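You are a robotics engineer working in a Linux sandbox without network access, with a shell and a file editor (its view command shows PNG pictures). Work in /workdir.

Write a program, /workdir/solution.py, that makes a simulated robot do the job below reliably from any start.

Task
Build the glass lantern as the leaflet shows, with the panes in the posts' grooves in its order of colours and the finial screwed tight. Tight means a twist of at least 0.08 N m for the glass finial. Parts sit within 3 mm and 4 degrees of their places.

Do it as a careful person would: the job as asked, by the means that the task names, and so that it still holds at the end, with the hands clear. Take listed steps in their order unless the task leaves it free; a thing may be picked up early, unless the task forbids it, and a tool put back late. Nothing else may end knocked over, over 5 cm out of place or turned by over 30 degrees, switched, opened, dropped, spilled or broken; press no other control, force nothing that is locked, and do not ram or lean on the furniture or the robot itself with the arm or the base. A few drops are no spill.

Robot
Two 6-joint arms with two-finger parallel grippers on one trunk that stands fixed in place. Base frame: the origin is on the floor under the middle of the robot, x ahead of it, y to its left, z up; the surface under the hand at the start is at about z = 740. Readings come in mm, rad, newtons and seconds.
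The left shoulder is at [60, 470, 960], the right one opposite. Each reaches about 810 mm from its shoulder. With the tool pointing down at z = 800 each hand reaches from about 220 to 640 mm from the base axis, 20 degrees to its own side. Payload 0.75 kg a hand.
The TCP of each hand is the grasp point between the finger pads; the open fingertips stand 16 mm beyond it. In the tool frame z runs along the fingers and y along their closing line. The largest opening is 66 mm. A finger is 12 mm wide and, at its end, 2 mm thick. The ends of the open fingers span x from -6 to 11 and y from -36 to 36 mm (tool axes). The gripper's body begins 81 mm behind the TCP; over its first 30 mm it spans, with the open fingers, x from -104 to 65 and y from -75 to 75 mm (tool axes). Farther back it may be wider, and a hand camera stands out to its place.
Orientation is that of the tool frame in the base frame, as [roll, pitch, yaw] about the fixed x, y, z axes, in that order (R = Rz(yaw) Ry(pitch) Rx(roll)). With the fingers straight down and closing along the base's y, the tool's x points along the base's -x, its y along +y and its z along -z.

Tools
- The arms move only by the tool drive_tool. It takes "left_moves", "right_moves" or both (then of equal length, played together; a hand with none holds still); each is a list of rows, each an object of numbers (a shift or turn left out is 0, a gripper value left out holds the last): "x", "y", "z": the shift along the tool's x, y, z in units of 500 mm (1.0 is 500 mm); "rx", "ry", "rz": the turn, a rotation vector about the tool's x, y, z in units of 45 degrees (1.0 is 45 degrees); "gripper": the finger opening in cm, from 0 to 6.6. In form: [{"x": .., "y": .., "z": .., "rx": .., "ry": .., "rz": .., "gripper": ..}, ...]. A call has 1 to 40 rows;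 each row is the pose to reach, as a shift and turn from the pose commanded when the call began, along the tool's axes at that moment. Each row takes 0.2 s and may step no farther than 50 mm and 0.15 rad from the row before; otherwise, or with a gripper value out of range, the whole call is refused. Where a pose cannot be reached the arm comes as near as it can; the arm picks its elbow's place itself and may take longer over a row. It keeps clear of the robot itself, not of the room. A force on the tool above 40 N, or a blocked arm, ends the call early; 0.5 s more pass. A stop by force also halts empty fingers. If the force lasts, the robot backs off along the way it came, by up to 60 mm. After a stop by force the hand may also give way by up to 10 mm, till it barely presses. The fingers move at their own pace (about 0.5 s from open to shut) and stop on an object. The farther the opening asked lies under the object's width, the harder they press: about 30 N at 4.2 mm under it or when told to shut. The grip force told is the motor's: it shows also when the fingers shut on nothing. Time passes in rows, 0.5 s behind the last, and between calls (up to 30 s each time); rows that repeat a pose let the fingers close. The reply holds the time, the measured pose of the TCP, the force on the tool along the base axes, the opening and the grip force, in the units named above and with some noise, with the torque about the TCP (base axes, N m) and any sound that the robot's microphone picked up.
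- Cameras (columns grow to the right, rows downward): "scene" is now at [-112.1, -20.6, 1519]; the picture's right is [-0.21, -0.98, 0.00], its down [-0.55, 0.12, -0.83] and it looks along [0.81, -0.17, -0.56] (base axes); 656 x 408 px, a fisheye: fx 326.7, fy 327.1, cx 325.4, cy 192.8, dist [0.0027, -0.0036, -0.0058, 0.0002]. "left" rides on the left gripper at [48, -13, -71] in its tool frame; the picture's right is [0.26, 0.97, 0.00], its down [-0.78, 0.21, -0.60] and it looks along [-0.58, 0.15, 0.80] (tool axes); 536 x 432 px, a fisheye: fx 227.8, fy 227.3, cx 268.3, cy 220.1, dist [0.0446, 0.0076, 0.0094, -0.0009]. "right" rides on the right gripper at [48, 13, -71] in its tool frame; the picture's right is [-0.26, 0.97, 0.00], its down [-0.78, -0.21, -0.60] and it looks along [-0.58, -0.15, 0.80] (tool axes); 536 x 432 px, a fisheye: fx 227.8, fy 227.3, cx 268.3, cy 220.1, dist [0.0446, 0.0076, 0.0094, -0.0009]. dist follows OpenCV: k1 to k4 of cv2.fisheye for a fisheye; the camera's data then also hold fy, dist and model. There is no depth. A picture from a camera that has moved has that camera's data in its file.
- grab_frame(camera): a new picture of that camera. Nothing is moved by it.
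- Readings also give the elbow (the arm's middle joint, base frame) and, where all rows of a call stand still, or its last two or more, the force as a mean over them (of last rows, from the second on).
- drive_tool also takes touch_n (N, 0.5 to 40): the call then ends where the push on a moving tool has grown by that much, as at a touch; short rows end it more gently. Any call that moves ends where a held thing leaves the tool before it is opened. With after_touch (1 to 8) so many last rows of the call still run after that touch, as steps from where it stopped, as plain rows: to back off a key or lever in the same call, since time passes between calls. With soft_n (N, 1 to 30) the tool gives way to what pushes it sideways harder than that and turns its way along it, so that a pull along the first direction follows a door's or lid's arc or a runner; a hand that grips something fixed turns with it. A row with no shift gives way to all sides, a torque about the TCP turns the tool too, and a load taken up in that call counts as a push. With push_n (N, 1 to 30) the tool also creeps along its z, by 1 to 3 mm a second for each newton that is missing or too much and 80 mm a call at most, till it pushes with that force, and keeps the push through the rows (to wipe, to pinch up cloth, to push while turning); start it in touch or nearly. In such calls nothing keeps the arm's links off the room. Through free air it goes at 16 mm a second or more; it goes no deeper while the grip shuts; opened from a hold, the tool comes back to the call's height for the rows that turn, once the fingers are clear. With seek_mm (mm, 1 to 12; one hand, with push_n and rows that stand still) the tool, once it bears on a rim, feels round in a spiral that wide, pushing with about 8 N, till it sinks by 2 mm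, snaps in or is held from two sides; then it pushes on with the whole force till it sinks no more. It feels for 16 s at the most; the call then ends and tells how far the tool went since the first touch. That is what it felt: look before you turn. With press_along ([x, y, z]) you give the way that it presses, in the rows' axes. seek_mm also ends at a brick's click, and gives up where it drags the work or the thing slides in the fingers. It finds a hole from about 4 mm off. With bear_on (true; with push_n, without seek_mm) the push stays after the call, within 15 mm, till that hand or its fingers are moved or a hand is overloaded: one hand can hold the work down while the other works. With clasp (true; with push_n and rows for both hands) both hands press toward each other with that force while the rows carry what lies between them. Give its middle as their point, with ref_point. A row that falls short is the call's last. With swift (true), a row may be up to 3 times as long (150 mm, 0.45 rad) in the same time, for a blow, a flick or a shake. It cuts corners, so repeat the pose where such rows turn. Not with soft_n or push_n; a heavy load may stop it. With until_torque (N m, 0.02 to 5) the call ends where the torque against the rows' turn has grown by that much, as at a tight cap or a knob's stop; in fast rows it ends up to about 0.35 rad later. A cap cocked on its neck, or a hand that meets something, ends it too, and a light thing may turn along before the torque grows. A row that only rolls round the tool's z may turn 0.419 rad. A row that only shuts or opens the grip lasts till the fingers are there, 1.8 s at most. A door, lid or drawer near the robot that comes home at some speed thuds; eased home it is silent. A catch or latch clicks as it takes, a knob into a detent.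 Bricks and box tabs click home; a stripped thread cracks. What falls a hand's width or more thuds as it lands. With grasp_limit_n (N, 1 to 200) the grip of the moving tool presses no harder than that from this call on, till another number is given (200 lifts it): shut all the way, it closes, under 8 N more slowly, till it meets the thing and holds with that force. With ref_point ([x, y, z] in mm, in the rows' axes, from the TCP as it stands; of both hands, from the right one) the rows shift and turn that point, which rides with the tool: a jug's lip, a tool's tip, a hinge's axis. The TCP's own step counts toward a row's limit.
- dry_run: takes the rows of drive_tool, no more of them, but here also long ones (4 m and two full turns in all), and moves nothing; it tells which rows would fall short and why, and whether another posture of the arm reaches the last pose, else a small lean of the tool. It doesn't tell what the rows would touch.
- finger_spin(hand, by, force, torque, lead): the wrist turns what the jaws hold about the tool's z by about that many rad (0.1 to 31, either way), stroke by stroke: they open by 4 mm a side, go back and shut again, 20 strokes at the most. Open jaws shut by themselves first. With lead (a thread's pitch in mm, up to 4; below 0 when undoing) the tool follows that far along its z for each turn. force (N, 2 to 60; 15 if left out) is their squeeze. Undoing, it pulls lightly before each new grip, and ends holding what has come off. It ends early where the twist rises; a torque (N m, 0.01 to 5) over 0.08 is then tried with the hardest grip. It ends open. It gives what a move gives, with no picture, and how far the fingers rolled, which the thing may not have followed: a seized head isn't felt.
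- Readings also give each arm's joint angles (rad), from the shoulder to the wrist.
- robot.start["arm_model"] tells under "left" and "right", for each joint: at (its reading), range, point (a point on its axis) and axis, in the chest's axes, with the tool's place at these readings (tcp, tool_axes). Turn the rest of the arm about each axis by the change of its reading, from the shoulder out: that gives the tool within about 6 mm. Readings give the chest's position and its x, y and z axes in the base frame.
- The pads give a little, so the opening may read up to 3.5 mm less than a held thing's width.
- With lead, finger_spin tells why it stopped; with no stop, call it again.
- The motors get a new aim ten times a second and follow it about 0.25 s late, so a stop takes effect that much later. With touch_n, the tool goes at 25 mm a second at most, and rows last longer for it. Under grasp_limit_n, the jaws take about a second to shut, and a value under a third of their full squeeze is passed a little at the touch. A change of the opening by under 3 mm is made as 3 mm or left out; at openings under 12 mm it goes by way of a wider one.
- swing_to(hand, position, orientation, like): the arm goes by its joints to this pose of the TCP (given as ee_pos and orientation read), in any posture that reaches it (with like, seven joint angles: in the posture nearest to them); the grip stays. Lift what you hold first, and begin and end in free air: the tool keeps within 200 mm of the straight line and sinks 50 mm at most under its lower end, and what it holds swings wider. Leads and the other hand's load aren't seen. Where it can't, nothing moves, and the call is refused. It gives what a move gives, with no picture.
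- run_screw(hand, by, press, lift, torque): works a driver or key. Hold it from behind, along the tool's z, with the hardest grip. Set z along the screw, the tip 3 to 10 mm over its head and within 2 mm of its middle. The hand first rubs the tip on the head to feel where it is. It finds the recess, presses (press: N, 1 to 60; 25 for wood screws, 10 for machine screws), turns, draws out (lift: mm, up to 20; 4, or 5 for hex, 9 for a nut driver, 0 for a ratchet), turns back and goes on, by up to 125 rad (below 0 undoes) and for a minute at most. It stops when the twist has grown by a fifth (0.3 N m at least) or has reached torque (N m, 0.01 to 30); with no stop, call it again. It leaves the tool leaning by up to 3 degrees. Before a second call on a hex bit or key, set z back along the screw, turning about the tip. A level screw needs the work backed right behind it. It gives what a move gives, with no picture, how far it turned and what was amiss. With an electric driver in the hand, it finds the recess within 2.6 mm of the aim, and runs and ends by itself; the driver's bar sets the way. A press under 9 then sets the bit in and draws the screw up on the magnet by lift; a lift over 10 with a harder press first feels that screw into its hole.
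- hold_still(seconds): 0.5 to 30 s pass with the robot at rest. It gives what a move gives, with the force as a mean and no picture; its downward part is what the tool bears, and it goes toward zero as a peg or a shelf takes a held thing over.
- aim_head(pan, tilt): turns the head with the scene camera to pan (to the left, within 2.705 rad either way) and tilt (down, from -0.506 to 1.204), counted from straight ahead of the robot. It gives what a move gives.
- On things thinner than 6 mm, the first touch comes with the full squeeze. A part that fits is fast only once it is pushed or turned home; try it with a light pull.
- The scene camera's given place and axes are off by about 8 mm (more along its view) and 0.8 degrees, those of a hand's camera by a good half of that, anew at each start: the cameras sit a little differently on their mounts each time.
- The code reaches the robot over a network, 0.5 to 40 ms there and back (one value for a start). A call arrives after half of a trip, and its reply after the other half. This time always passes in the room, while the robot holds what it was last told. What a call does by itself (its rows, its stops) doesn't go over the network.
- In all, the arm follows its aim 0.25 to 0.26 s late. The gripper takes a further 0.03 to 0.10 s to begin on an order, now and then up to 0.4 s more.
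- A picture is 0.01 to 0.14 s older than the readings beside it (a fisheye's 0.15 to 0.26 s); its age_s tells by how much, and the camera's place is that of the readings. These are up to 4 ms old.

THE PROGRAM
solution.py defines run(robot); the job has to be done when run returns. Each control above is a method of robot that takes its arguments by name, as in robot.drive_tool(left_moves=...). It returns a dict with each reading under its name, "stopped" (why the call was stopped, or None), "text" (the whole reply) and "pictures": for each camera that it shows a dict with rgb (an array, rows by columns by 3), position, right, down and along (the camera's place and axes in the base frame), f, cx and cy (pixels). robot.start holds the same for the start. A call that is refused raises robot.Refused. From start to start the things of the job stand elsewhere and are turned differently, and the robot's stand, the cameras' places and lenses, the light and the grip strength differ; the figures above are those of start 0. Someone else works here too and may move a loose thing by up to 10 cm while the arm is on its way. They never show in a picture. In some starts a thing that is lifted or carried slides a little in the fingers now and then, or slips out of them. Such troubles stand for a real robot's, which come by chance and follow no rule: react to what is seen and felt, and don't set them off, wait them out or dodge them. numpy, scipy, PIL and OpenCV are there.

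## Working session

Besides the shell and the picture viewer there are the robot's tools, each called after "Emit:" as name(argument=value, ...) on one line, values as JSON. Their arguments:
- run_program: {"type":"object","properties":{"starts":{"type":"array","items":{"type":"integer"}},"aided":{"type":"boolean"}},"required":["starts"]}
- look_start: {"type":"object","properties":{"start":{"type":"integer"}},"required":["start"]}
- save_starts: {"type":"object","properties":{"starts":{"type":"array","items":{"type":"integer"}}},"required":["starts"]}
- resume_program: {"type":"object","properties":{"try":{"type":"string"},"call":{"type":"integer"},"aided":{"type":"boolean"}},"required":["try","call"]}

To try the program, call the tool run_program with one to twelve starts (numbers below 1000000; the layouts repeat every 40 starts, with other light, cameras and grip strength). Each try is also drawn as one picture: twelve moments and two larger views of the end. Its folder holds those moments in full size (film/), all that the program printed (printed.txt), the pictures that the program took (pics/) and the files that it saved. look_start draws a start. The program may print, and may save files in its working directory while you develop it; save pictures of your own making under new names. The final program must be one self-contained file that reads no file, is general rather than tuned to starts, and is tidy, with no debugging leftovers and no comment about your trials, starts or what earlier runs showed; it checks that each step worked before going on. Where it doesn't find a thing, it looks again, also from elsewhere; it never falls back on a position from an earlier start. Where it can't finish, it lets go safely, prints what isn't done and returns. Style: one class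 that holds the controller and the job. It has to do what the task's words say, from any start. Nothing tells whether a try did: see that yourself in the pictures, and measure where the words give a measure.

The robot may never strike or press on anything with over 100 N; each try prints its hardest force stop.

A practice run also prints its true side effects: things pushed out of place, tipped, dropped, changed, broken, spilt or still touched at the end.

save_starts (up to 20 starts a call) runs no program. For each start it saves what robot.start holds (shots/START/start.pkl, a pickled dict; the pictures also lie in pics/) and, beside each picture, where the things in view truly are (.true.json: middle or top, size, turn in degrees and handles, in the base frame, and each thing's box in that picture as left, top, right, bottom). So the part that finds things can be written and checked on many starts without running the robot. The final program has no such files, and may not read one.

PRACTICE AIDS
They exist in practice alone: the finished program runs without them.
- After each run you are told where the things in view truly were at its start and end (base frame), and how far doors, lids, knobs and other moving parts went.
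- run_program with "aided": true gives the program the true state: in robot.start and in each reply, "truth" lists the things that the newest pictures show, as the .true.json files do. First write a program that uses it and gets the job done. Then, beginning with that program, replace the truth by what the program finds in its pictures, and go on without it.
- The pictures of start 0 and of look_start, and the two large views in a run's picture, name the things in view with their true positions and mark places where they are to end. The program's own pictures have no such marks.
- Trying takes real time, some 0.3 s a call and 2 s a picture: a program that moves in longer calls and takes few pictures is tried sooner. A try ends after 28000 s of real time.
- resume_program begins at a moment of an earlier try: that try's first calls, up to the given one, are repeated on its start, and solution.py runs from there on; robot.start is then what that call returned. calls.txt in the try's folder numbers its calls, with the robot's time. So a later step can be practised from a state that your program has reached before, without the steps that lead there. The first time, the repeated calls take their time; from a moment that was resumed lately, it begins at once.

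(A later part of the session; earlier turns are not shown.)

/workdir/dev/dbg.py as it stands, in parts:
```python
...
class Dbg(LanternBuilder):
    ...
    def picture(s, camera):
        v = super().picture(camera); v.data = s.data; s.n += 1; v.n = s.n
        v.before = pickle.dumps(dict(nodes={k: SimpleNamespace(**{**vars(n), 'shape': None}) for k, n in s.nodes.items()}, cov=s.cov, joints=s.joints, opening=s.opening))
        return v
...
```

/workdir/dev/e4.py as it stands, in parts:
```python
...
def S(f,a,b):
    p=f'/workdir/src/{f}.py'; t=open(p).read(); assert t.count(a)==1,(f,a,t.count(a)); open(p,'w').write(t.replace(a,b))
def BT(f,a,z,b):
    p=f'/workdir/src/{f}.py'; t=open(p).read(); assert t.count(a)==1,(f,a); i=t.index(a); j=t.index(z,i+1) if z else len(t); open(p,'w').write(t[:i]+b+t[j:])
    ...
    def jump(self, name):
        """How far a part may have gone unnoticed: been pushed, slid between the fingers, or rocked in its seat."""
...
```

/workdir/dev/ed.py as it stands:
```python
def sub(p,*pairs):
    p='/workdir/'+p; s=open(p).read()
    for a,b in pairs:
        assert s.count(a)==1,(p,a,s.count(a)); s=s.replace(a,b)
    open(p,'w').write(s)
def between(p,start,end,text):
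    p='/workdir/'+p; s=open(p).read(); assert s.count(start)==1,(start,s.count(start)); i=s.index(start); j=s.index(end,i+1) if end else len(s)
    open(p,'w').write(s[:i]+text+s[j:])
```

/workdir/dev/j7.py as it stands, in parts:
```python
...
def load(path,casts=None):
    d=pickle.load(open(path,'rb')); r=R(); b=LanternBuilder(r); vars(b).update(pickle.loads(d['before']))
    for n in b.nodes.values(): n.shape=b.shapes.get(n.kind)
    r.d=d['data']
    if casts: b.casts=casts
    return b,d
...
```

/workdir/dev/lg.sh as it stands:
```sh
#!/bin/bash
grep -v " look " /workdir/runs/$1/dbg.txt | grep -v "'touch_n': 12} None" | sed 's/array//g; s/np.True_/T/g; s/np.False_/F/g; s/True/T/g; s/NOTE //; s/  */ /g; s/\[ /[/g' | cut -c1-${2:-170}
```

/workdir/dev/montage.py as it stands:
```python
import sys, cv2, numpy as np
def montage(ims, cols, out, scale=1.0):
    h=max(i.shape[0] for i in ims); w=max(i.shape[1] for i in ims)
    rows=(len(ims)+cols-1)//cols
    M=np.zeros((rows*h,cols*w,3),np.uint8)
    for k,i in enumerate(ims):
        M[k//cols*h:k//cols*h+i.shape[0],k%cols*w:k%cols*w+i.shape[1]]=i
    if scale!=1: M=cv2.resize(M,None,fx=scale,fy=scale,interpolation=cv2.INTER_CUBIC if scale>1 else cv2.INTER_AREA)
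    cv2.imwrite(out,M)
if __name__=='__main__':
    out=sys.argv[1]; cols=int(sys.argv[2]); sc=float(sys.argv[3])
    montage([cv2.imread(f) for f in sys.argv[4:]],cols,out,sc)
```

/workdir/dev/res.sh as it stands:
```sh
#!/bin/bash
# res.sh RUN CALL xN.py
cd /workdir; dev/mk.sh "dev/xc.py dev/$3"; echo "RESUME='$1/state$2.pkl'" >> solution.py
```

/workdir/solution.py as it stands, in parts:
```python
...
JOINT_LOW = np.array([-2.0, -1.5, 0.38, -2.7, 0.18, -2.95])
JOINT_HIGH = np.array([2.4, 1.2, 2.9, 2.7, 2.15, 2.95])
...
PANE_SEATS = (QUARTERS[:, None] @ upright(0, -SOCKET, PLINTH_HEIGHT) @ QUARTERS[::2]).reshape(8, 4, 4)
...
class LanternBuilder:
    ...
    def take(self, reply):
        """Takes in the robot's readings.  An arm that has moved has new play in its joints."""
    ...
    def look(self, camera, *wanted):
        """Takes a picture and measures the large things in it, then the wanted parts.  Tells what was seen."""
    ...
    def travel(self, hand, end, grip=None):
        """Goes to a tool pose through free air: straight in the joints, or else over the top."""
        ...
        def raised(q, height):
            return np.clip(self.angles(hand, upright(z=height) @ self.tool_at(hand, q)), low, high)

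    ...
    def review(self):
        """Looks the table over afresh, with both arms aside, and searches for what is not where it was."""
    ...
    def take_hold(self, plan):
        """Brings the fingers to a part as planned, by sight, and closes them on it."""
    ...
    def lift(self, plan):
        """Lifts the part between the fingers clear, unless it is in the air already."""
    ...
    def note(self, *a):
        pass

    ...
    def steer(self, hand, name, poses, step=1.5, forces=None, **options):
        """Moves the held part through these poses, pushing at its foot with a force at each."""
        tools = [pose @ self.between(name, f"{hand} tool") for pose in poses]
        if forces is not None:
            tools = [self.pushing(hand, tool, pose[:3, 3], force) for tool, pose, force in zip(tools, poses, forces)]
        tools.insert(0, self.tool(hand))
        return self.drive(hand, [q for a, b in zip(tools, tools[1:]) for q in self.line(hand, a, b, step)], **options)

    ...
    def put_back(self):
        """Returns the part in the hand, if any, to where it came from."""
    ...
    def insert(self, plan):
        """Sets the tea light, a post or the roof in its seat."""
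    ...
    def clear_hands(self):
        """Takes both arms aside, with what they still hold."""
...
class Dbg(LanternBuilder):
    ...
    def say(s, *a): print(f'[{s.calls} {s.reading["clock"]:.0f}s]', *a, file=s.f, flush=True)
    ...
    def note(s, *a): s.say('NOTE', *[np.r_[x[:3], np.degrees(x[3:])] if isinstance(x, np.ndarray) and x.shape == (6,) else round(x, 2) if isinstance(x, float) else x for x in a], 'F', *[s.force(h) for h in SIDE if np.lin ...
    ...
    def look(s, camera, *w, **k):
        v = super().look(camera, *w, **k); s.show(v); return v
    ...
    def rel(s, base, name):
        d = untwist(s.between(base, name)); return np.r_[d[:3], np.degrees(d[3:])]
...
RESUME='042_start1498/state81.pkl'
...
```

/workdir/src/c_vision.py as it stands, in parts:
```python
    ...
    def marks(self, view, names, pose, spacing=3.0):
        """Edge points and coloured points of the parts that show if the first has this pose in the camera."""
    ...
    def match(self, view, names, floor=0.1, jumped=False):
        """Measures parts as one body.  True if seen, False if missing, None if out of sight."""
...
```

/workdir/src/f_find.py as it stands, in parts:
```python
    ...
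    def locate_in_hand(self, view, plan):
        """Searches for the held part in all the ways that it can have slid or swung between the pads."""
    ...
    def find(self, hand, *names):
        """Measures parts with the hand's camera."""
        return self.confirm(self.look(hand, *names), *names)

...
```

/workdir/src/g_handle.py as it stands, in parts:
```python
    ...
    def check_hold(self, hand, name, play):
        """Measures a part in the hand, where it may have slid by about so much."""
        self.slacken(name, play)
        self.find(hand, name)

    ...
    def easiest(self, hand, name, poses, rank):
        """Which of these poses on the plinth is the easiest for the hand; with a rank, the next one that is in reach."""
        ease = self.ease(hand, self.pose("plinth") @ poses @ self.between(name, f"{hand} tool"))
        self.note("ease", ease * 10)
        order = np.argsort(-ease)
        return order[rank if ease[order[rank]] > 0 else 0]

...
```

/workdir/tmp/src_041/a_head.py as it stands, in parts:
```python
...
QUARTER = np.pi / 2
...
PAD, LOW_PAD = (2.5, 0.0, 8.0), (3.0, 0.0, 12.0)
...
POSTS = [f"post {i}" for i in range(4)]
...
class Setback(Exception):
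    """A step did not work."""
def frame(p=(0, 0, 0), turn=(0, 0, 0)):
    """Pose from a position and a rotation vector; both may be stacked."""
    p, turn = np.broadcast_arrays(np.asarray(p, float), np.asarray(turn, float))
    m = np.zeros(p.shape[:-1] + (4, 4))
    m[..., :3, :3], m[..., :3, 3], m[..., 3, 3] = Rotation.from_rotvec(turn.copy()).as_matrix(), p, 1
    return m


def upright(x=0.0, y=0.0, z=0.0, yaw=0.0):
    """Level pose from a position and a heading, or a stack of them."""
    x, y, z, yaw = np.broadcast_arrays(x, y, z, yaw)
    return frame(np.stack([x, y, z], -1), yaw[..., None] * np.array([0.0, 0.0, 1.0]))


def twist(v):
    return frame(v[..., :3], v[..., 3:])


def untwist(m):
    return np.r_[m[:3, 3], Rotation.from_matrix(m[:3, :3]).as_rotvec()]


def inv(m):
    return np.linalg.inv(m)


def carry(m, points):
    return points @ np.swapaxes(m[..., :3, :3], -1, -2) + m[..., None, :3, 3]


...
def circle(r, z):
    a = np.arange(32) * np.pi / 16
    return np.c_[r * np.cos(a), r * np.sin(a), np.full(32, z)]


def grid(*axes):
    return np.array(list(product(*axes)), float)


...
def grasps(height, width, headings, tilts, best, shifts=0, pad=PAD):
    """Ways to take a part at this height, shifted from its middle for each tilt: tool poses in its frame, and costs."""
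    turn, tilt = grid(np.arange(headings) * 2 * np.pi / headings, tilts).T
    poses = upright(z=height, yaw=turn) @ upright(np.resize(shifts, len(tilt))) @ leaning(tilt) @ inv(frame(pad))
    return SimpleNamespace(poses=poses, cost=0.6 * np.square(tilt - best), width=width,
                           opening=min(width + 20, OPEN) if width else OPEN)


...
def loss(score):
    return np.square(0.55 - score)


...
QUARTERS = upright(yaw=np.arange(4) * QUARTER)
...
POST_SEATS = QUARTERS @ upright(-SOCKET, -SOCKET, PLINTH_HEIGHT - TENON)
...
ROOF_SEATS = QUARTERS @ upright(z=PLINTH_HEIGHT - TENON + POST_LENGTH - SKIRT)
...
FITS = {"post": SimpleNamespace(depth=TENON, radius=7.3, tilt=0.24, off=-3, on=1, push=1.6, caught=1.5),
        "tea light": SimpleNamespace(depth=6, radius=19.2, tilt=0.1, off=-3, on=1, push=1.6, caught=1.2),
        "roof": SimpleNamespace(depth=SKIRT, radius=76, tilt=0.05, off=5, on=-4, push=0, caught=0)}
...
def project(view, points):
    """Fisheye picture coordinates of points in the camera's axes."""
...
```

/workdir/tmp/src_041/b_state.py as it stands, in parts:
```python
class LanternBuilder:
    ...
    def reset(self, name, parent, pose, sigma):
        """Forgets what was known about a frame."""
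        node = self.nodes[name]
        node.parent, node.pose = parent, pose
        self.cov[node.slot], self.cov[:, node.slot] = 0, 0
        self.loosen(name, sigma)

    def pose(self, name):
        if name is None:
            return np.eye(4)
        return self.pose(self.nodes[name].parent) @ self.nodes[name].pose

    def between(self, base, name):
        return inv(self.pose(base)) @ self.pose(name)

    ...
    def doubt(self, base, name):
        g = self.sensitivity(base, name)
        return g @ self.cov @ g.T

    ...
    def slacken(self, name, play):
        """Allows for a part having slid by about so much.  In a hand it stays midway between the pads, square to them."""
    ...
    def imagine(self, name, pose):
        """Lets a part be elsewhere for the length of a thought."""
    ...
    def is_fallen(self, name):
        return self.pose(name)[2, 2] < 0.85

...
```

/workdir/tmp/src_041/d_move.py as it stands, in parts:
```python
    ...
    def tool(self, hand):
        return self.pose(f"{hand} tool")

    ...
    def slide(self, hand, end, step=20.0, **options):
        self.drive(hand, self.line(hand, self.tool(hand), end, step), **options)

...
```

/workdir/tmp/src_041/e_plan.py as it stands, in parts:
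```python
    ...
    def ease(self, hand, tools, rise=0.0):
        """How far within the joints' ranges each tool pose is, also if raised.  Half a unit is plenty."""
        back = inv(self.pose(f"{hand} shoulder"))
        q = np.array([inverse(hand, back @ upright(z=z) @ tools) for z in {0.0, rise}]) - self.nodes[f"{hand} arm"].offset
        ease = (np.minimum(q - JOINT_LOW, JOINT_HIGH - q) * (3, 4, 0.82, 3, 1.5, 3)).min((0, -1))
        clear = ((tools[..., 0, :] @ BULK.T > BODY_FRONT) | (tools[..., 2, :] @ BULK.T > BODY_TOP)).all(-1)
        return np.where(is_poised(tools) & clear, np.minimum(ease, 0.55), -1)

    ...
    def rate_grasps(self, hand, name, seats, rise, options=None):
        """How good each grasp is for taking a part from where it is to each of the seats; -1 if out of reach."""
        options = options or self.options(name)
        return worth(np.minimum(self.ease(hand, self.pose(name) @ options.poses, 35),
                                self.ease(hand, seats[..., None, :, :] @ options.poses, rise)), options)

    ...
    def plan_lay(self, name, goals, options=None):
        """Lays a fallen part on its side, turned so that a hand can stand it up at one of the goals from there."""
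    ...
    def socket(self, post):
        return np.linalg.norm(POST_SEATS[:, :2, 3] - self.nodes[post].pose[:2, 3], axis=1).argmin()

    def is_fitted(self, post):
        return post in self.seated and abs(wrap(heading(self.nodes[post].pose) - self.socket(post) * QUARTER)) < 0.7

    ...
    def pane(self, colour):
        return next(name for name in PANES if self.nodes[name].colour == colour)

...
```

```bash
cd /workdir; cat dev/p3.py dev/p3s.sh; grep -a "PLAN post" runs/037*/dbg.txt runs/036*/dbg.txt runs/042*/dbg.txt | sed 's/runs.//; s/.dbg.txt//; s/NOTE PLAN//' | awk '{if ($7<0.2) print $1,$3,$4,$6,$7,$8}' | tr '\n' ';'
```

```text
from mock import *
import os
NOISE=int(os.environ.get('NOISE',0))
def sim(k):
    b=mock(k); o=f'{k:2d} '; t0=time.time(); rs=np.random.default_rng(k+100*NOISE)
    if NOISE:
        b.front=(b.front[0],b.front[1]+rs.normal()*8)
        for h in SIDE: b.nodes[h+' shoulder'].pose=frame(rs.normal(size=3)*4); b.nodes[h+' arm'].offset=rs.normal(size=6)*(.02,.015,.015,.05,.03,.03)
        if NOISE>10:
            for n in ('plinth',*LOOSE):
                if rs.random()<.4:
                    for _ in range(50):
                        a=rs.random()*6.3; m=upright(*(rs.uniform(40,100)*np.array([np.cos(a),np.sin(a)])))@b.pose(n)
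                        if b.gaps(n,m,b.parts([n]))>15 and b.on_table(n,m[None])[0] and m[0,3]<680: b.nodes[n].pose=m; break
    home=b.pose('pane stand')
    for i in range(30):
        p=b.next_plan()
        if p is None: o+='NONE!!'+str({n:b.pose(n)[:2,3].round() for n in LOOSE+('pane stand','post stand')}); break
        f=p.finish.__name__; n=p.name
        tag={'set_down':n[:3]+'>','drag':'DRAG'}.get(f,n[0].upper()+' ' if n in LOOSE else 'p' if n in POSTS else '')
        o+=f'{tag}{p.hand[0]}{tilt(p)*10:.0f}:{p.score*100:.0f}'
        if f=='drag': o+='(%.0f,%.0f)'%tuple((p.seat-b.pose(n))[:2,3])
        if n=='plinth': o+='(%.0f,%.0f)'%tuple(p.seat[:2,3])
        o+=' '
        if f in('set_down','drag'):
            b.nodes[n].visited.append(p.seat); b.moves[n]+=1; b.nodes[n].pose=p.seat@upright(*rs.normal(size=2)*1.5,0,rs.normal()*.01)
            g=b.gaps(n,b.pose(n),[m for m in b.parts(b.family(n))])
            if g<6: o+=f'GAP{g:.0f}!! '
        else: b.nodes[n].parent,b.nodes[n].pose='plinth',p.seat; b.seated.add(n)
        if n=='finial' and f!='set_down': break
    else: o+='LOOP!!'
    d=np.linalg.norm((b.pose('pane stand')-home)[:2,3])
    return o+(f' home{d:.0f}' if d else '')+('!!' if d>46 else '')+f' n{i+1} {time.time()-t0:.0f}s'
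if __name__=='__main__':
    from multiprocessing import Pool
    with Pool(2) as P:
        for o in P.imap(sim,map(int,sys.argv[1:]) if sys.argv[1:] else range(40)): print(o)
#!/bin/bash
cd /workdir/dev; python p3.py $@ > ../tmp/p3.txt; grep -E "NONE|:-?[0-9]([ (])|:-|:[12][0-9][ (]" ../tmp/p3.txt | sed -E 's/ [lr][0-9]:[45][0-9]//g'
037_start416:[96 post 1 left 0.17 0.6;037_start418:[101 post 2 left 0.0 0.9;037_start439:[196 post 3 left 0.11 0.9;037_start439:[205 post 3 left 0.15 0.9;036_start1:[243 post 0 left 0.09 2.25;036_start7:[151 post 3 left 0.09 2.25;042_start1498:[81 post 2 left -0.05 0.9;
```

```bash
cd /workdir/dev; head -12 mock.py; time python p3.py > ../tmp/p3_before.txt; python - <<'EOF'
import re
for l in open('/workdir/tmp/p3_before.txt'):
    ps=re.findall(r' p([lr]\d+:-?\d+)',l)
    if min(int(p.split(':')[1]) for p in ps)<30 or len(ps)>4: print(l[:2],' '.join(ps), '!!' if '!!' in l else '')
EOF
```

```text
import sys,glob,json,pickle,time
src=''.join(open(f).read() for f in sorted(glob.glob('/workdir/src/[a-z]_*.py'))); exec(compile(src,'src','exec'))
np.set_printoptions(precision=2,suppress=True,linewidth=200)
L=json.load(open('/workdir/dev/layouts.json'))
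ST=pickle.load(open('/workdir/shots/0/start.pkl','rb'))
def mock(k):
    b=LanternBuilder(SimpleNamespace(start=ST)); b.enter_parts(); T=[]; b.front=json.load(open('/workdir/dev/fronts.json'))[str(k)]
    for t in L[str(k)]:
        if not any(u['name']==t['name'] and np.linalg.norm(np.subtract(u['centre'],t['centre']))<8 for u in T): T.append(t)
    P=lambda t: upright(*t['centre'][:2],t['foot_top_z'][0],np.radians(t['yaw'])); f=lambda s:[t for t in T if s in t['name']]
    for n,s in (('plinth','plinth'),('roof','roof'),('tea light','light'),('finial','finial')): b.nodes[n].pose=P(f(s)[0]) if f(s) else upright(620,-100,740)
    ps=sorted(f('corner post'),key=lambda t:t['centre'][1]); c=np.array([t['centre'] for t in ps]); d=c[-1]-c[0]
18 l6:-18 l7:41 l5:50 l3:54 
19 l9:24 l6:29 l6:45 l6:45 
32 l8:25 l7:41 l5:48 l3:54 
33 l7:15 l8:37 l5:51 l3:53 
39 l6:-25 l7:39 l9:8 l3:54 
real	2m19.942s
user	4m23.596s
sys	0m9.086s
```

```bash
cd /workdir/dev; python - <<'EOF'
from e4 import *
S(E,'''        A post may first be set in the wrong way round, to be taken anew.  One that bars the others changes its socket."""
''','''        A post may first be set in the wrong way round or in a nearer socket, to be taken anew.
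        One that bars the others changes its socket."""
''')
BT(E,'''        for name in waiting:
            if self.nodes[name].parent != "post stand":''','''    def pane(self, colour)''','''
        def free_seats(*but):
            return (np.delete(POST_SEATS, [*taken, *but], 0)[:, None] @ QUARTERS).reshape(-1, 4, 4)

        for name in waiting:
            if self.nodes[name].parent != "post stand":
                options = self.grasps["raising" if self.is_fallen(name) else "post"]
                return (self.plan(name, free_seats(), 35, self.insert, "plinth", options=options)
                        or self.plan_lay(name, self.pose("plinth") @ free_seats(), options))

        def relay(name, k, without):
            if first := self.plan(name, free_seats(k), 35, self.insert, "plinth", -0.33, without=without):
                with self.imagine(name, self.between("post stand", "plinth") @ first.seat):
                    if second := self.plan(name, POST_SEATS[k][None], 35, base="plinth", bonus=-0.33):
                        first.merit = min(first.merit, second.merit)
                        return first
            return None

        @cache
        def plan_for(name, k, without=()):
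            seats, bonus = POST_SEATS[k] @ QUARTERS, np.array([0, -0.33, -0.45, -0.33])
            if taken.get(k) == name:
                bonus[np.einsum("kij,ij->k", seats, self.nodes[name].pose).argmax()] = -np.inf
            plans = [self.plan(name, seats, 35, self.insert, "plinth", bonus, without=without)]
            if name in waiting and k not in taken and not (plans[0] and plans[0].merit > 0.15):
                plans.append(relay(name, k, without))
            return max(filter(None, plans), key=lambda plan: plan.merit, default=None)

        def cost(name, k):
            if taken.get(k) == name and self.is_fitted(name):
                return 0
            plan = plan_for(name, k, waiting)
            return 0.01 + loss(plan.merit) + 0.15 * self.is_fitted(name) + 0.2 * self.moves[name, k] if plan else 9

        for order in sorted(permutations(range(4)), key=lambda order: sum(map(cost, POSTS, order))):
            pairs = [(n, k) for n, k in zip(POSTS, order) if taken.get(k, n) == n and cost(n, k)]
            for pair in sorted(pairs, key=lambda pair: (pair[1] in taken, -cost(*pair))):
                if plan := plan_for(*pair):
                    return plan
        return None

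''')
EOF
sed -i "s/else: b.nodes\[n\].parent,b.nodes\[n\].pose='plinth',p.seat; b.seated.add(n)/else:\n            b.nodes[n].parent,b.nodes[n].pose='plinth',p.seat; b.seated.add(n)\n            if n in POSTS: b.moves[n,b.socket(n)]+=1/" p3.py
cat > p8.py <<'EOF'
import re,sys
for l in open(sys.argv[1]):
    ps=re.findall(r' p([lr]\d+:-?\d+)',l)
    if not ps or min(int(p.split(':')[1]) for p in ps)<20 or len(ps)>4 or '!!' in l: print(l[:2],' '.join(ps), l[3:] if '!!' in l else '',l.split()[-1])
EOF
time python p3.py > ../tmp/p3_after.txt; python p8.py ../tmp/p3_after.txt; for n in 1 2; do NOISE=$n python p3.py 18 19 32 33 39 26 16 2 > ../tmp/p3_n.txt; echo noise $n; python p8.py ../tmp/p3_n.txt; done
```

```text
18 l3:54 l5:50 r2:55 r5:51 l5:50 l3:54  2s
33 l3:53 l7:15 l8:37 l5:51  4s
39 l3:54 l8:11 l7:39 l9:8  6s
noise 1
18 l3:54 l5:19 l5:51 r2:39 l5:51  3s
33 l7:19 l7:39 l5:51 l3:54  6s
39 l6:25 l6:45 l9:4 r2:55 l3:54  6s
noise 2
18 l5:51 l6:45 r2:54 l5:51 r3:54 l6:45  2s
33 l3:54 r2:55 l8:31 l6:45 l5:51  3s
39 l3:54 l8:12 l7:41 l9:-1  6s
real	2m19.686s
user	4m23.866s
sys	0m9.604s
```

```bash
cd /workdir/dev; cat > j8.py <<'EOF'
from j7 import *
from montage import montage
run=sys.argv[1]; ims=[]
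b0,d0=load(f'/workdir/runs/{run}/v036.pkl'); grasp=inv(b0.nodes['post 2'].pose)
for k in sys.argv[2:]:
    b,d=load(f'/workdir/runs/{run}/v{int(k):03d}.pkl'); n,h='post 2','left'; v=b.picture(h)
    for mode in (0,1):
        if mode: b.locate_in_hand(v,SimpleNamespace(name=n,hand=h,grasp=grasp)); b.slacken(n,0.7)
        b.report=lambda v,n,m,f,s: print(k,mode,len(m.points),round(f.quality,2),end=' ')
        b.match(v,[n]); m=untwist(grasp@b.nodes[n].pose); print(m[:3],np.degrees(m[3:]))
        im=cv2.resize(np.uint8(255*(d['data']['rgb'][60:330,130:400,::-1]/255.)**0.7),None,fx=1.5,fy=1.5,interpolation=cv2.INTER_CUBIC)
        P=b.between(h,n)
        for p in (project(v,carry(P,b.marks(v,[n],P,6).points))-(130,60)+.5)*1.5: cv2.circle(im,(int(p[0]),int(p[1])),1,(0,255,0),-1)
        ims.append(im)
montage(ims,4,'/workdir/tmp/m.png')
EOF
python j8.py 045_start1498 43 45 49 57
```

```text
43 0 197 0.81 [-2.   0.4  0.2] [ 0.5 -1.2  2. ]
43 1 207 0.77 [ -5.6  -0.4 -13.5] [0.  0.9 2.5]
45 0 175 0.56 [-7.3  3.4  1.7] [ 2.1 -1.2  1.7]
45 1 158 0.89 [-50.6   2.4  17. ] [ 0.6 29.3 -2.4]
49 0 197 0.65 [-23.8   3.3   1.4] [2.3 6.4 2.2]
49 1 158 0.95 [-51.    2.4  18.1] [ 0.4 30.1 -2.6]
57 0 188 0.64 [-22.5   4.   -0.5] [2.4 6.1 1.5]
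57 1 157 0.95 [-50.7   3.2  17.9] [ 0.7 30.  -2.9]
```

View /workdir/tmp/m.png

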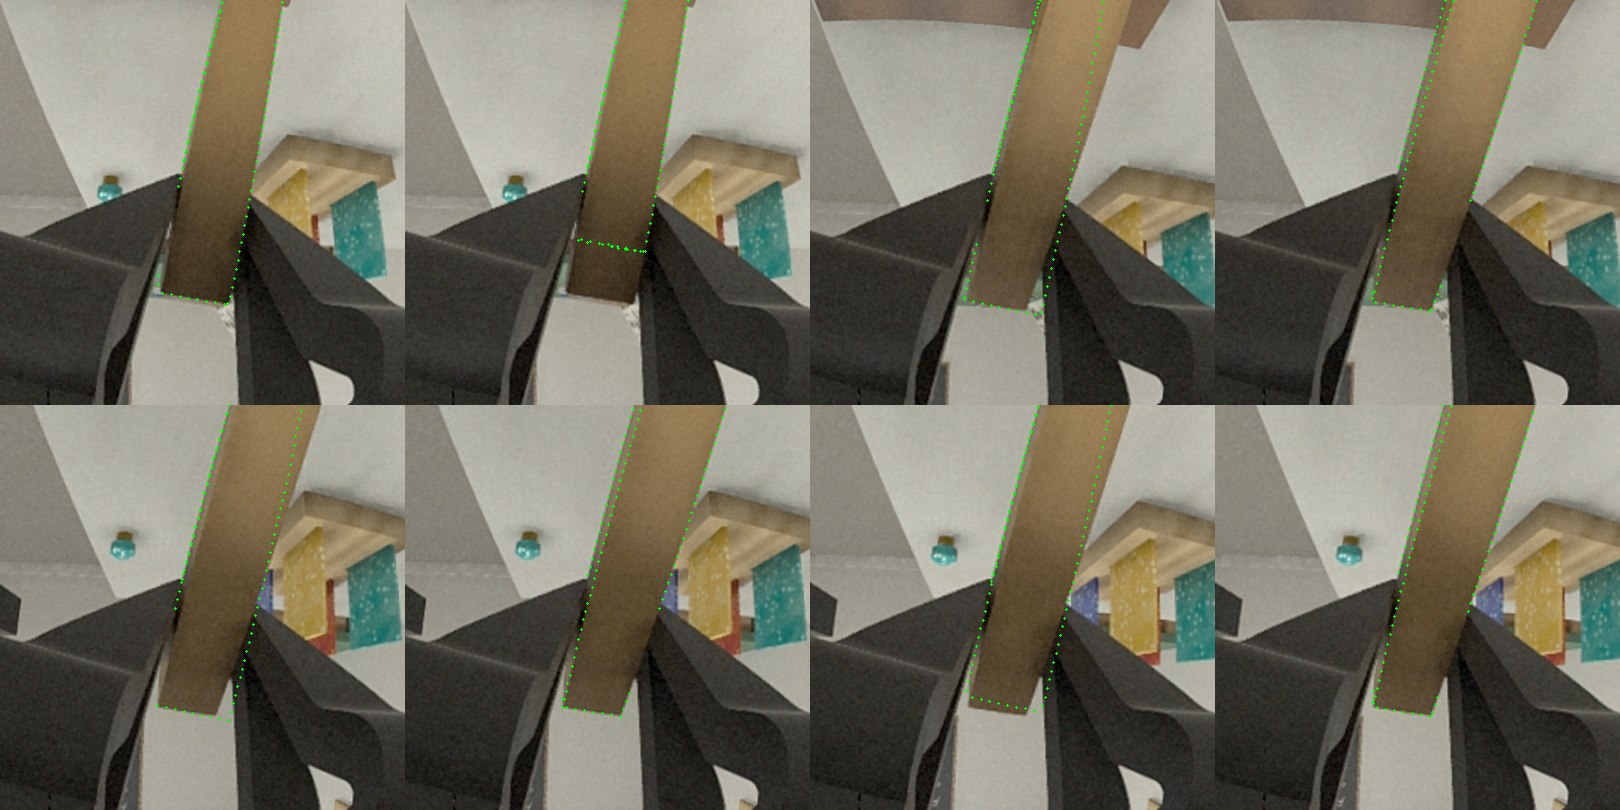

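```bash
cd /workdir/dev; python - <<'EOF'
from e4 import *
BT(F,'    def locate_in_hand(self, view, plan):','    def read_front','''    def locate_in_hand(self, view, plan):
        """Searches for the held part in all the ways that it can have slid or swung between the pads."""
        name, node = plan.name, self.nodes[plan.name]

        def settle(pose, more):
            self.reset(name, node.parent, pose, (0.5, 0.5, 0.5, 0.008, 0.008, 0.008))
            prior = self.between(plan.hand, name)
            marks = self.marks(view, [name], prior)
            fit = self.fit(view, marks, prior, self.doubt(plan.hand, name) + more * self.jump(name))
            return (pose @ twist(fit.shift), len(marks.points) * (fit.quality - 0.6)) if fit else (pose, -np.inf)

        x, z, swing = grid((-8, 8), (-16, 0, 16), np.linspace(-0.6, 0.6, 7)).T
        guesses = frame(np.c_[x, 0 * x, z] + PAD, np.outer(swing, (0, 1, 0))) @ inv(plan.grasp @ frame(PAD))
        finds = [settle(node.pose, 0)] + [settle(settle(guess, 1)[0], 0) for guess in guesses]
        self.reset(name, node.parent, max(finds, key=lambda find: find[1])[0], (1, 1, 1, 0.02, 0.02, 0.02))

''')
S(G,'''            self.slide(hand, upright(z=12) @ self.tool(hand), 4)
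            self.check_hold(hand, name, 0.7)
''','''            self.slide(hand, upright(z=20) @ self.tool(hand), 4)
            self.locate_in_hand(self.picture(hand), plan)
            self.check_hold(hand, name, 0.7)
''')
S(G,'''        order = np.argsort(-ease)
''','''        order = np.argsort(-ease)
        if ease[order[0]] < -0.1:
            raise Setback(f"the hand cannot bring the {name} to its seat")
''')
S(G,'''        corners = np.arange(0.5, 4) * QUARTER
        tipped = seat @ frame((0, 0, fit.depth), fit.tilt * np.c_[-np.sin(corners), np.cos(corners), 0 * corners])
        for attempt in range(6):
            corner = corners[self.easiest(hand, name, tipped, attempt % 2)]
''','''        for attempt in range(6):
            corner = CORNERS[self.easiest(hand, name, seat @ tipped(fit), attempt % 2)]
''')
S(G,'''        tipped = seat @ frame((0, 0, 125), np.outer(sides, (0, 0.2, 0)))
''','''        slanted = seat @ frame((0, 0, 125), np.outer(sides, (0, 0.2, 0)))
''')
S(G,'sides[self.easiest(hand, name, tipped, attempt % 2)]','sides[self.easiest(hand, name, slanted, attempt % 2)]')
S(A,'''SEATS = {"roof": ROOF_SEATS,''','''CORNERS = np.arange(0.5, 4) * QUARTER
SEATS = {"roof": ROOF_SEATS,''')
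S(A,'''def project(view, points):''','''def tipped(fit):
    """A part's poses on the rim of its fit, tipped toward each corner."""
    return frame((0, 0, fit.depth), fit.tilt * np.c_[-np.sin(CORNERS), np.cos(CORNERS), 0 * CORNERS])


def project(view, points):''')
S(E,'''        scores = np.array([self.rate_grasps(hand, name, places, rise, options) for hand in hands])
''','''        scores = np.array([self.rate_grasps(hand, name, places, rise, options) for hand in hands])
        if name in POSTS and base:
            tips = tipped(FITS["post"])[:, None]
            scores = np.minimum(scores, [self.rate_grasps(hand, name, places @ tips, 0, options).max(0) for hand in hands])
''')
EOF
python j8.py 045_start1498 43 45 49 57; for r in 042_start476 037_start418; do OMP_NUM_THREADS=1 python j7.py $r > ../tmp/j7_$r.txt 2>&1 & done; wait; cat ../tmp/j7_042_start476.txt ../tmp/j7_037_start418.txt | sed 's/  */ /g' | cut -d' ' -f2- | sed 's/\[[^]]*\] ->//'; python p3.py > ../tmp/p3_after.txt; python p8.py ../tmp/p3_after.txt; for n in 1 2; do NOISE=$n python p3.py 18 19 32 33 39 26 16 2 > ../tmp/p3_n.txt; echo noise $n; python p8.py ../tmp/p3_n.txt; done
```

```text
43 0 197 0.81 [-2.   0.4  0.2] [ 0.5 -1.2  2. ]
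43 1 210 0.76 [-2.1  0.4  0.3] [ 0.4 -0.5  1.1]
45 0 175 0.56 [-7.3  3.4  1.7] [ 2.1 -1.2  1.7]
45 1 158 0.89 [-50.6   2.5  16.9] [ 0.6 29.2 -2.3]
49 0 197 0.65 [-23.8   3.3   1.4] [2.3 6.4 2.2]
49 1 158 0.95 [-51.    2.4  18.1] [ 0.4 30.1 -2.6]
57 0 188 0.64 [-22.5   4.   -0.5] [2.4 6.1 1.5]
57 1 157 0.95 [-50.7   3.2  17.9] [ 0.7 30.  -2.9]
012 finial  [ 0. -0.1 0.1] [-0.3 -0.2 -0.1] True 3s
018 finial  [-0. -0.1 0.1] [-0.1 -0. -0.1] True 3s
030 plinth  [-0. -0. -0.] [-0. -0. -0.] True 5s
038 tea light  [ 0. -0. 0.] [-0.1 0.1 0.1] True 3s
047 post 3  [-0. 0.1 0. ] [ 0. -0. -0.1] True 4s
058 post 0  [0. 0. 0.] [-0. -0. -0.] True 5s
073 post 2  [-0. 0. 0.] [-0. -0. -0.] True 5s
082 post 1  [0.1 0. 0. ] [ 0. -0. 0.2] True 4s
092 pane 3  [-0. 0.1 -0.5] [-0. -0.1 0. ] True 4s
104 pane 0  [ 0. -0.1 -0.1] [0. 0.2 0. ] True 5s
117 pane 2  [ 0.2 -0. -0. ] [-0. -0.1 -0. ] True 5s
130 pane 1  [-0. -0. 0.] [-0. -0. -0.] True 4s
142 roof  [ 0. 0. -0.] [ 0. -0. 0.] True 4s
156 finial  [-0.6 0.1 0.4] [-0.1 1.2 0.1] True 3s
019 finial  [-0.2 0. 0.1] [ 0.1 0.4 -0.1] True 3s
025 plinth  [-0. 0.1 -0. ] [ 0. -0.1 0. ] True 5s
037 tea light  [-0. -0. 0.1] [-0. 0.1 -0.1] True 3s
046 post 2  [ 0.3 0.1 -0. ] [ 0.1 -0.6 -0. ] True 3s
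055 post 1  [ 0. -0. 0.] [ 0. -0. -0.3] True 4s
064 post 0  [ 0.1 0. -0. ] [-0. -0. 0.1] True 4s
077 post 3  [-0. 0. -0.1] [-0. 0.1 -0.1] True 4s
088 post 2  [-0.1 0. -0. ] [0. 0. 0.1] True 4s
101 pane 1  [-0.1 0.1 -0.3] [ 0.1 0.2 -0. ] True 4s
114 pane 2  [0.1 0. 0.2] [-0. -0.1 -0. ] True 4s
127 pane 0  [-0.1 0. 0.6] [-0. -0. 0.] True 4s
140 pane 3  [ 1.1 -0. -0.2] [ 0. -0.5 0.1] True 3s
154 roof  [-0. -0. 0.] [-0. -0. -0.] True 4s
173 finial  [-0.1 -0.2 0.1] [-0.6 0.1 0.1] True 3s
18 l3:54 l5:50 r5:51 l5:50 r2:55 l3:54  2s
33 l3:53 l7:15 l8:37 l5:51  3s
39 l3:54 l8:11 l7:39 l9:8  4s
noise 1
18 l3:54 l5:19 l8:23 l5:51  2s
33 l7:19 l7:39 l5:51 l3:54  4s
39 l6:25 l6:45 l9:4 r2:55 l3:54  4s
noise 2
18 l5:51 l6:45 r2:55 l5:51 r3:54 l6:45  2s
33 l3:54 r2:55 l8:31 l6:45 l5:51  3s
39 l3:54 l8:12 l7:41 l9:-1  4s
```

```bash
cd /workdir/dev; python - <<'EOF'
from e4 import *
S(E,'''    def ease(self, hand, tools, rise=0.0):
        """How far within the joints' ranges each tool pose is, also if raised.  Half a unit is plenty."""
''','''    def reach(self, hand, tools, rise=0.0):
        """How far within the joints' ranges each tool pose is, also if raised.  Half a unit is plenty."""
''')
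S(E,'''        ease = (np.minimum(q - JOINT_LOW, JOINT_HIGH - q) * (3, 4, 0.82, 3, 1.5, 3)).min((0, -1))
''','''        return (np.minimum(q - JOINT_LOW, JOINT_HIGH - q) * (3, 4, 0.82, 3, 1.5, 3)).min((0, -1))

    def ease(self, hand, tools, rise=0.0):
        """The reach of tool poses that are poised and clear of the robot's body; -1 for the others."""
''')
S(E,'np.minimum(ease, 0.55), -1)','np.minimum(self.reach(hand, tools, rise), 0.55), -1)')
BT(G,'''        ease = self.ease(hand, self.pose("plinth") @ poses @''','''    def insert(self''','''        tools = self.pose("plinth") @ poses @ self.between(name, f"{hand} tool")
        ease, reach = self.ease(hand, tools), self.reach(hand, tools)
        self.note("ease", ease * 10, reach * 10)
        order = np.lexsort((-reach, -ease))
        if reach[order[0]] < -0.12:
            raise Setback(f"the hand cannot bring the {name} to its seat")
        return order[rank if ease[order[rank]] > 0 else 0]

''')
S(G,'''            self.travel(plan.hand, upright(z=30) @ self.pose(parent) @ pose @ self.between(plan.name, f"{plan.hand} tool"))
            self.look(plan.hand, plan.name)
            self.steer(plan.hand, plan.name, [self.pose(parent) @ pose], 3, free=False, touch_n=8)
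''','''            self.travel(plan.hand, upright(z=40) @ self.pose(parent) @ pose @ self.between(plan.name, f"{plan.hand} tool"))
            for height in (24, 21):
                self.look(plan.hand, plan.name)
                self.steer(plan.hand, plan.name, [upright(z=height) @ self.pose(parent) @ pose], 6)
            self.look(plan.hand, plan.name)
            self.steer(plan.hand, plan.name, [self.pose(parent) @ pose], 3, free=False, touch_n=8)
            self.note("back", untwist(inv(pose) @ self.between(parent, plan.name)))
''')
EOF
cat > x19.py <<'EOF'
def job(b):
    b.load(RESUME); b.take(b.robot.start); b.doubtful = {}
    for n in NAMES:
        seats = POST_SEATS if n in POSTS else PANE_SEATS
        plan = b.plan(n, seats, 35, None, 'plinth'); b.say('PLAN', n, plan.hand, plan.score, np.arccos(-plan.grasp[2, 2]))
        b.take_hold(plan); b.lift(plan); b.clear_hands(); b.review(); b.put_back(); b.say(b.look(plan.hand, n).seen[n], b.rel(b.nodes[n].parent, n))
    b.clear_hands(); b.look('scene')
EOF
cd ..; dev/res.sh 042_start1498 81 x19.py; echo "NAMES=POSTS+PANES" >> solution.py
```

```text
2012 solution.py
```

Emit:
resume_program(try="042_start1498", call=81)

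```text
start 1498: the program ran to its end; ended at 297 s after 74 calls; force stops 0; side effects: none; picture: runs/046_start1498/film.png
truly, at the start (base frame, mm): lantern plinth middle [484.0, 50.0, 755.0], turned -92.0 degrees; grooved corner post middle [529.0, 334.0, 812.0], turned -109.0 degrees; grooved corner post middle [511.0, 282.0, 812.0], turned -109.0 degrees; grooved corner post middle [493.0, 229.0, 812.0], turned -19.0 degrees; grooved corner post middle [476.0, 177.0, 812.0], turned 161.0 degrees; teal lantern pane middle [685.0, -182.0, 802.0], turned -96.0 degrees; yellow lantern pane middle [605.0, -173.0, 802.0], turned -96.0 degrees; red lantern pane middle [669.0, -293.0, 802.0], turned -96.0 degrees; blue lantern pane middle [593.0, -285.0, 802.0], turned -96.0 degrees; battery tea light middle [434.0, -290.0, 759.0], turned 55.0 degrees; lantern roof middle [638.0, 48.0, 765.0], turned 82.0 degrees; glass finial middle [379.0, -29.0, 754.0], turned -109.0 degrees; post stand middle [502.0, 256.0, 751.0], turned -109.0 degrees; pane stand middle [637.0, -233.0, 753.0], turned -96.0 degrees
truly, at the end (base frame, mm): lantern plinth middle [411.0, -76.0, 755.0], turned -89.0 degrees; grooved corner post middle [525.0, 333.0, 812.0], turned -112.0 degrees; grooved corner post middle [492.0, 188.0, 771.0], turned 24.0 degrees; grooved corner post middle [476.0, 235.0, 813.0], turned -22.0 degrees; grooved corner post middle [445.0, 113.0, 762.0], turned 169.0 degrees; teal lantern pane middle [630.0, -337.0, 802.0], turned -94.0 degrees; yellow lantern pane middle [550.0, -332.0, 802.0], turned -94.0 degrees; red lantern pane middle [622.0, -449.0, 802.0], turned -94.0 degrees; blue lantern pane middle [541.0, -446.0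, 802.0], turned -95.0 degrees; battery tea light middle [411.0, -76.0, 783.0], turned 47.0 degrees; lantern roof middle [638.0, 48.0, 765.0], turned 82.0 degrees; glass finial middle [375.0, -404.0, 754.0], turned -87.0 degrees; post stand middle [493.0, 257.0, 751.0], turned -112.0 degrees; lantern leaflet middle [852.0, 46.0, 873.0], turned -87.0 degrees
ise Setback(f"the {name} is not seen where it should be")
<run_path>.Setback: the post 2 is not seen where it should be
```

```bash
cd /workdir; dev/lg.sh 046_start1498 140 | grep -v "pick\|width\|DUMP\|dock\|swept\|jump\|grooves\|REPLY" | sed 's/ F \[.*//'
```

```text
[81 148s] PLAN post 0 left 0.4495061240295519 0.6000000000000005
[104 186s] back [-2.1 3.3 13.5 0.6 0.3 0.3]
[107 189s] T [-84.8 -2.4 18.8 1.5 3. 91.7]
[107 189s] PLAN post 1 left 0.45138849617407273 0.6000000000000005
[127 219s] search post stand (506,260,740) 1.07
[129 225s] search post stand (508,259,740) 0.99
[132 235s] search post stand (507,259,740) 1.07
[134 239s] search post stand (507,260,740) 1.08
[136 244s] search post stand (506,260,740) 1.08
[139 255s] search post stand (507,259,740) 1.11
[141 262s] search post stand (508,259,740) 1.11
[143 268s] search post stand (508,260,740) 1.14
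[150 285s] back [3.7 -6. 10.1 0.1 -1.3 -0.3]
[153 289s] T [-33.6 -3.3 9.4 -5.7 -6.4 -93. ]
[153 289s] PLAN post 2 left 0.5125000000000001 0.4500000000000011
[155 297s] Traceback (most recent call last):
 File "solution.py", line 1989, in run
 try: job(b)
 ~~~^^^
 File "solution.py", line 2011, in job
 b.take_hold(plan); b.lift(plan); b.clear_hands(); b.review(); b.put_back(); b.say(b.look(plan.hand, n).seen[n], b.rel(b.nodes[n].parent, n)
 ~~~~~~~~~~~^^^^^^
 File "solution.py", line 1545, in take_hold
 view = self.find(hand, name)
 File "solution.py", line 1506, in find
 return self.confirm(self.look(hand, *names), *names)
 ~~~~~~~~~~~~^^^^^^^^^^^^^^^^^^^^^^^^^^^^^^^^^
 File "solution.py", line 1501, in confirm
 raise Setback(f"the {name} is not seen where it should be")
<run_path>.Setback: the post 2 is not seen where it should be
```

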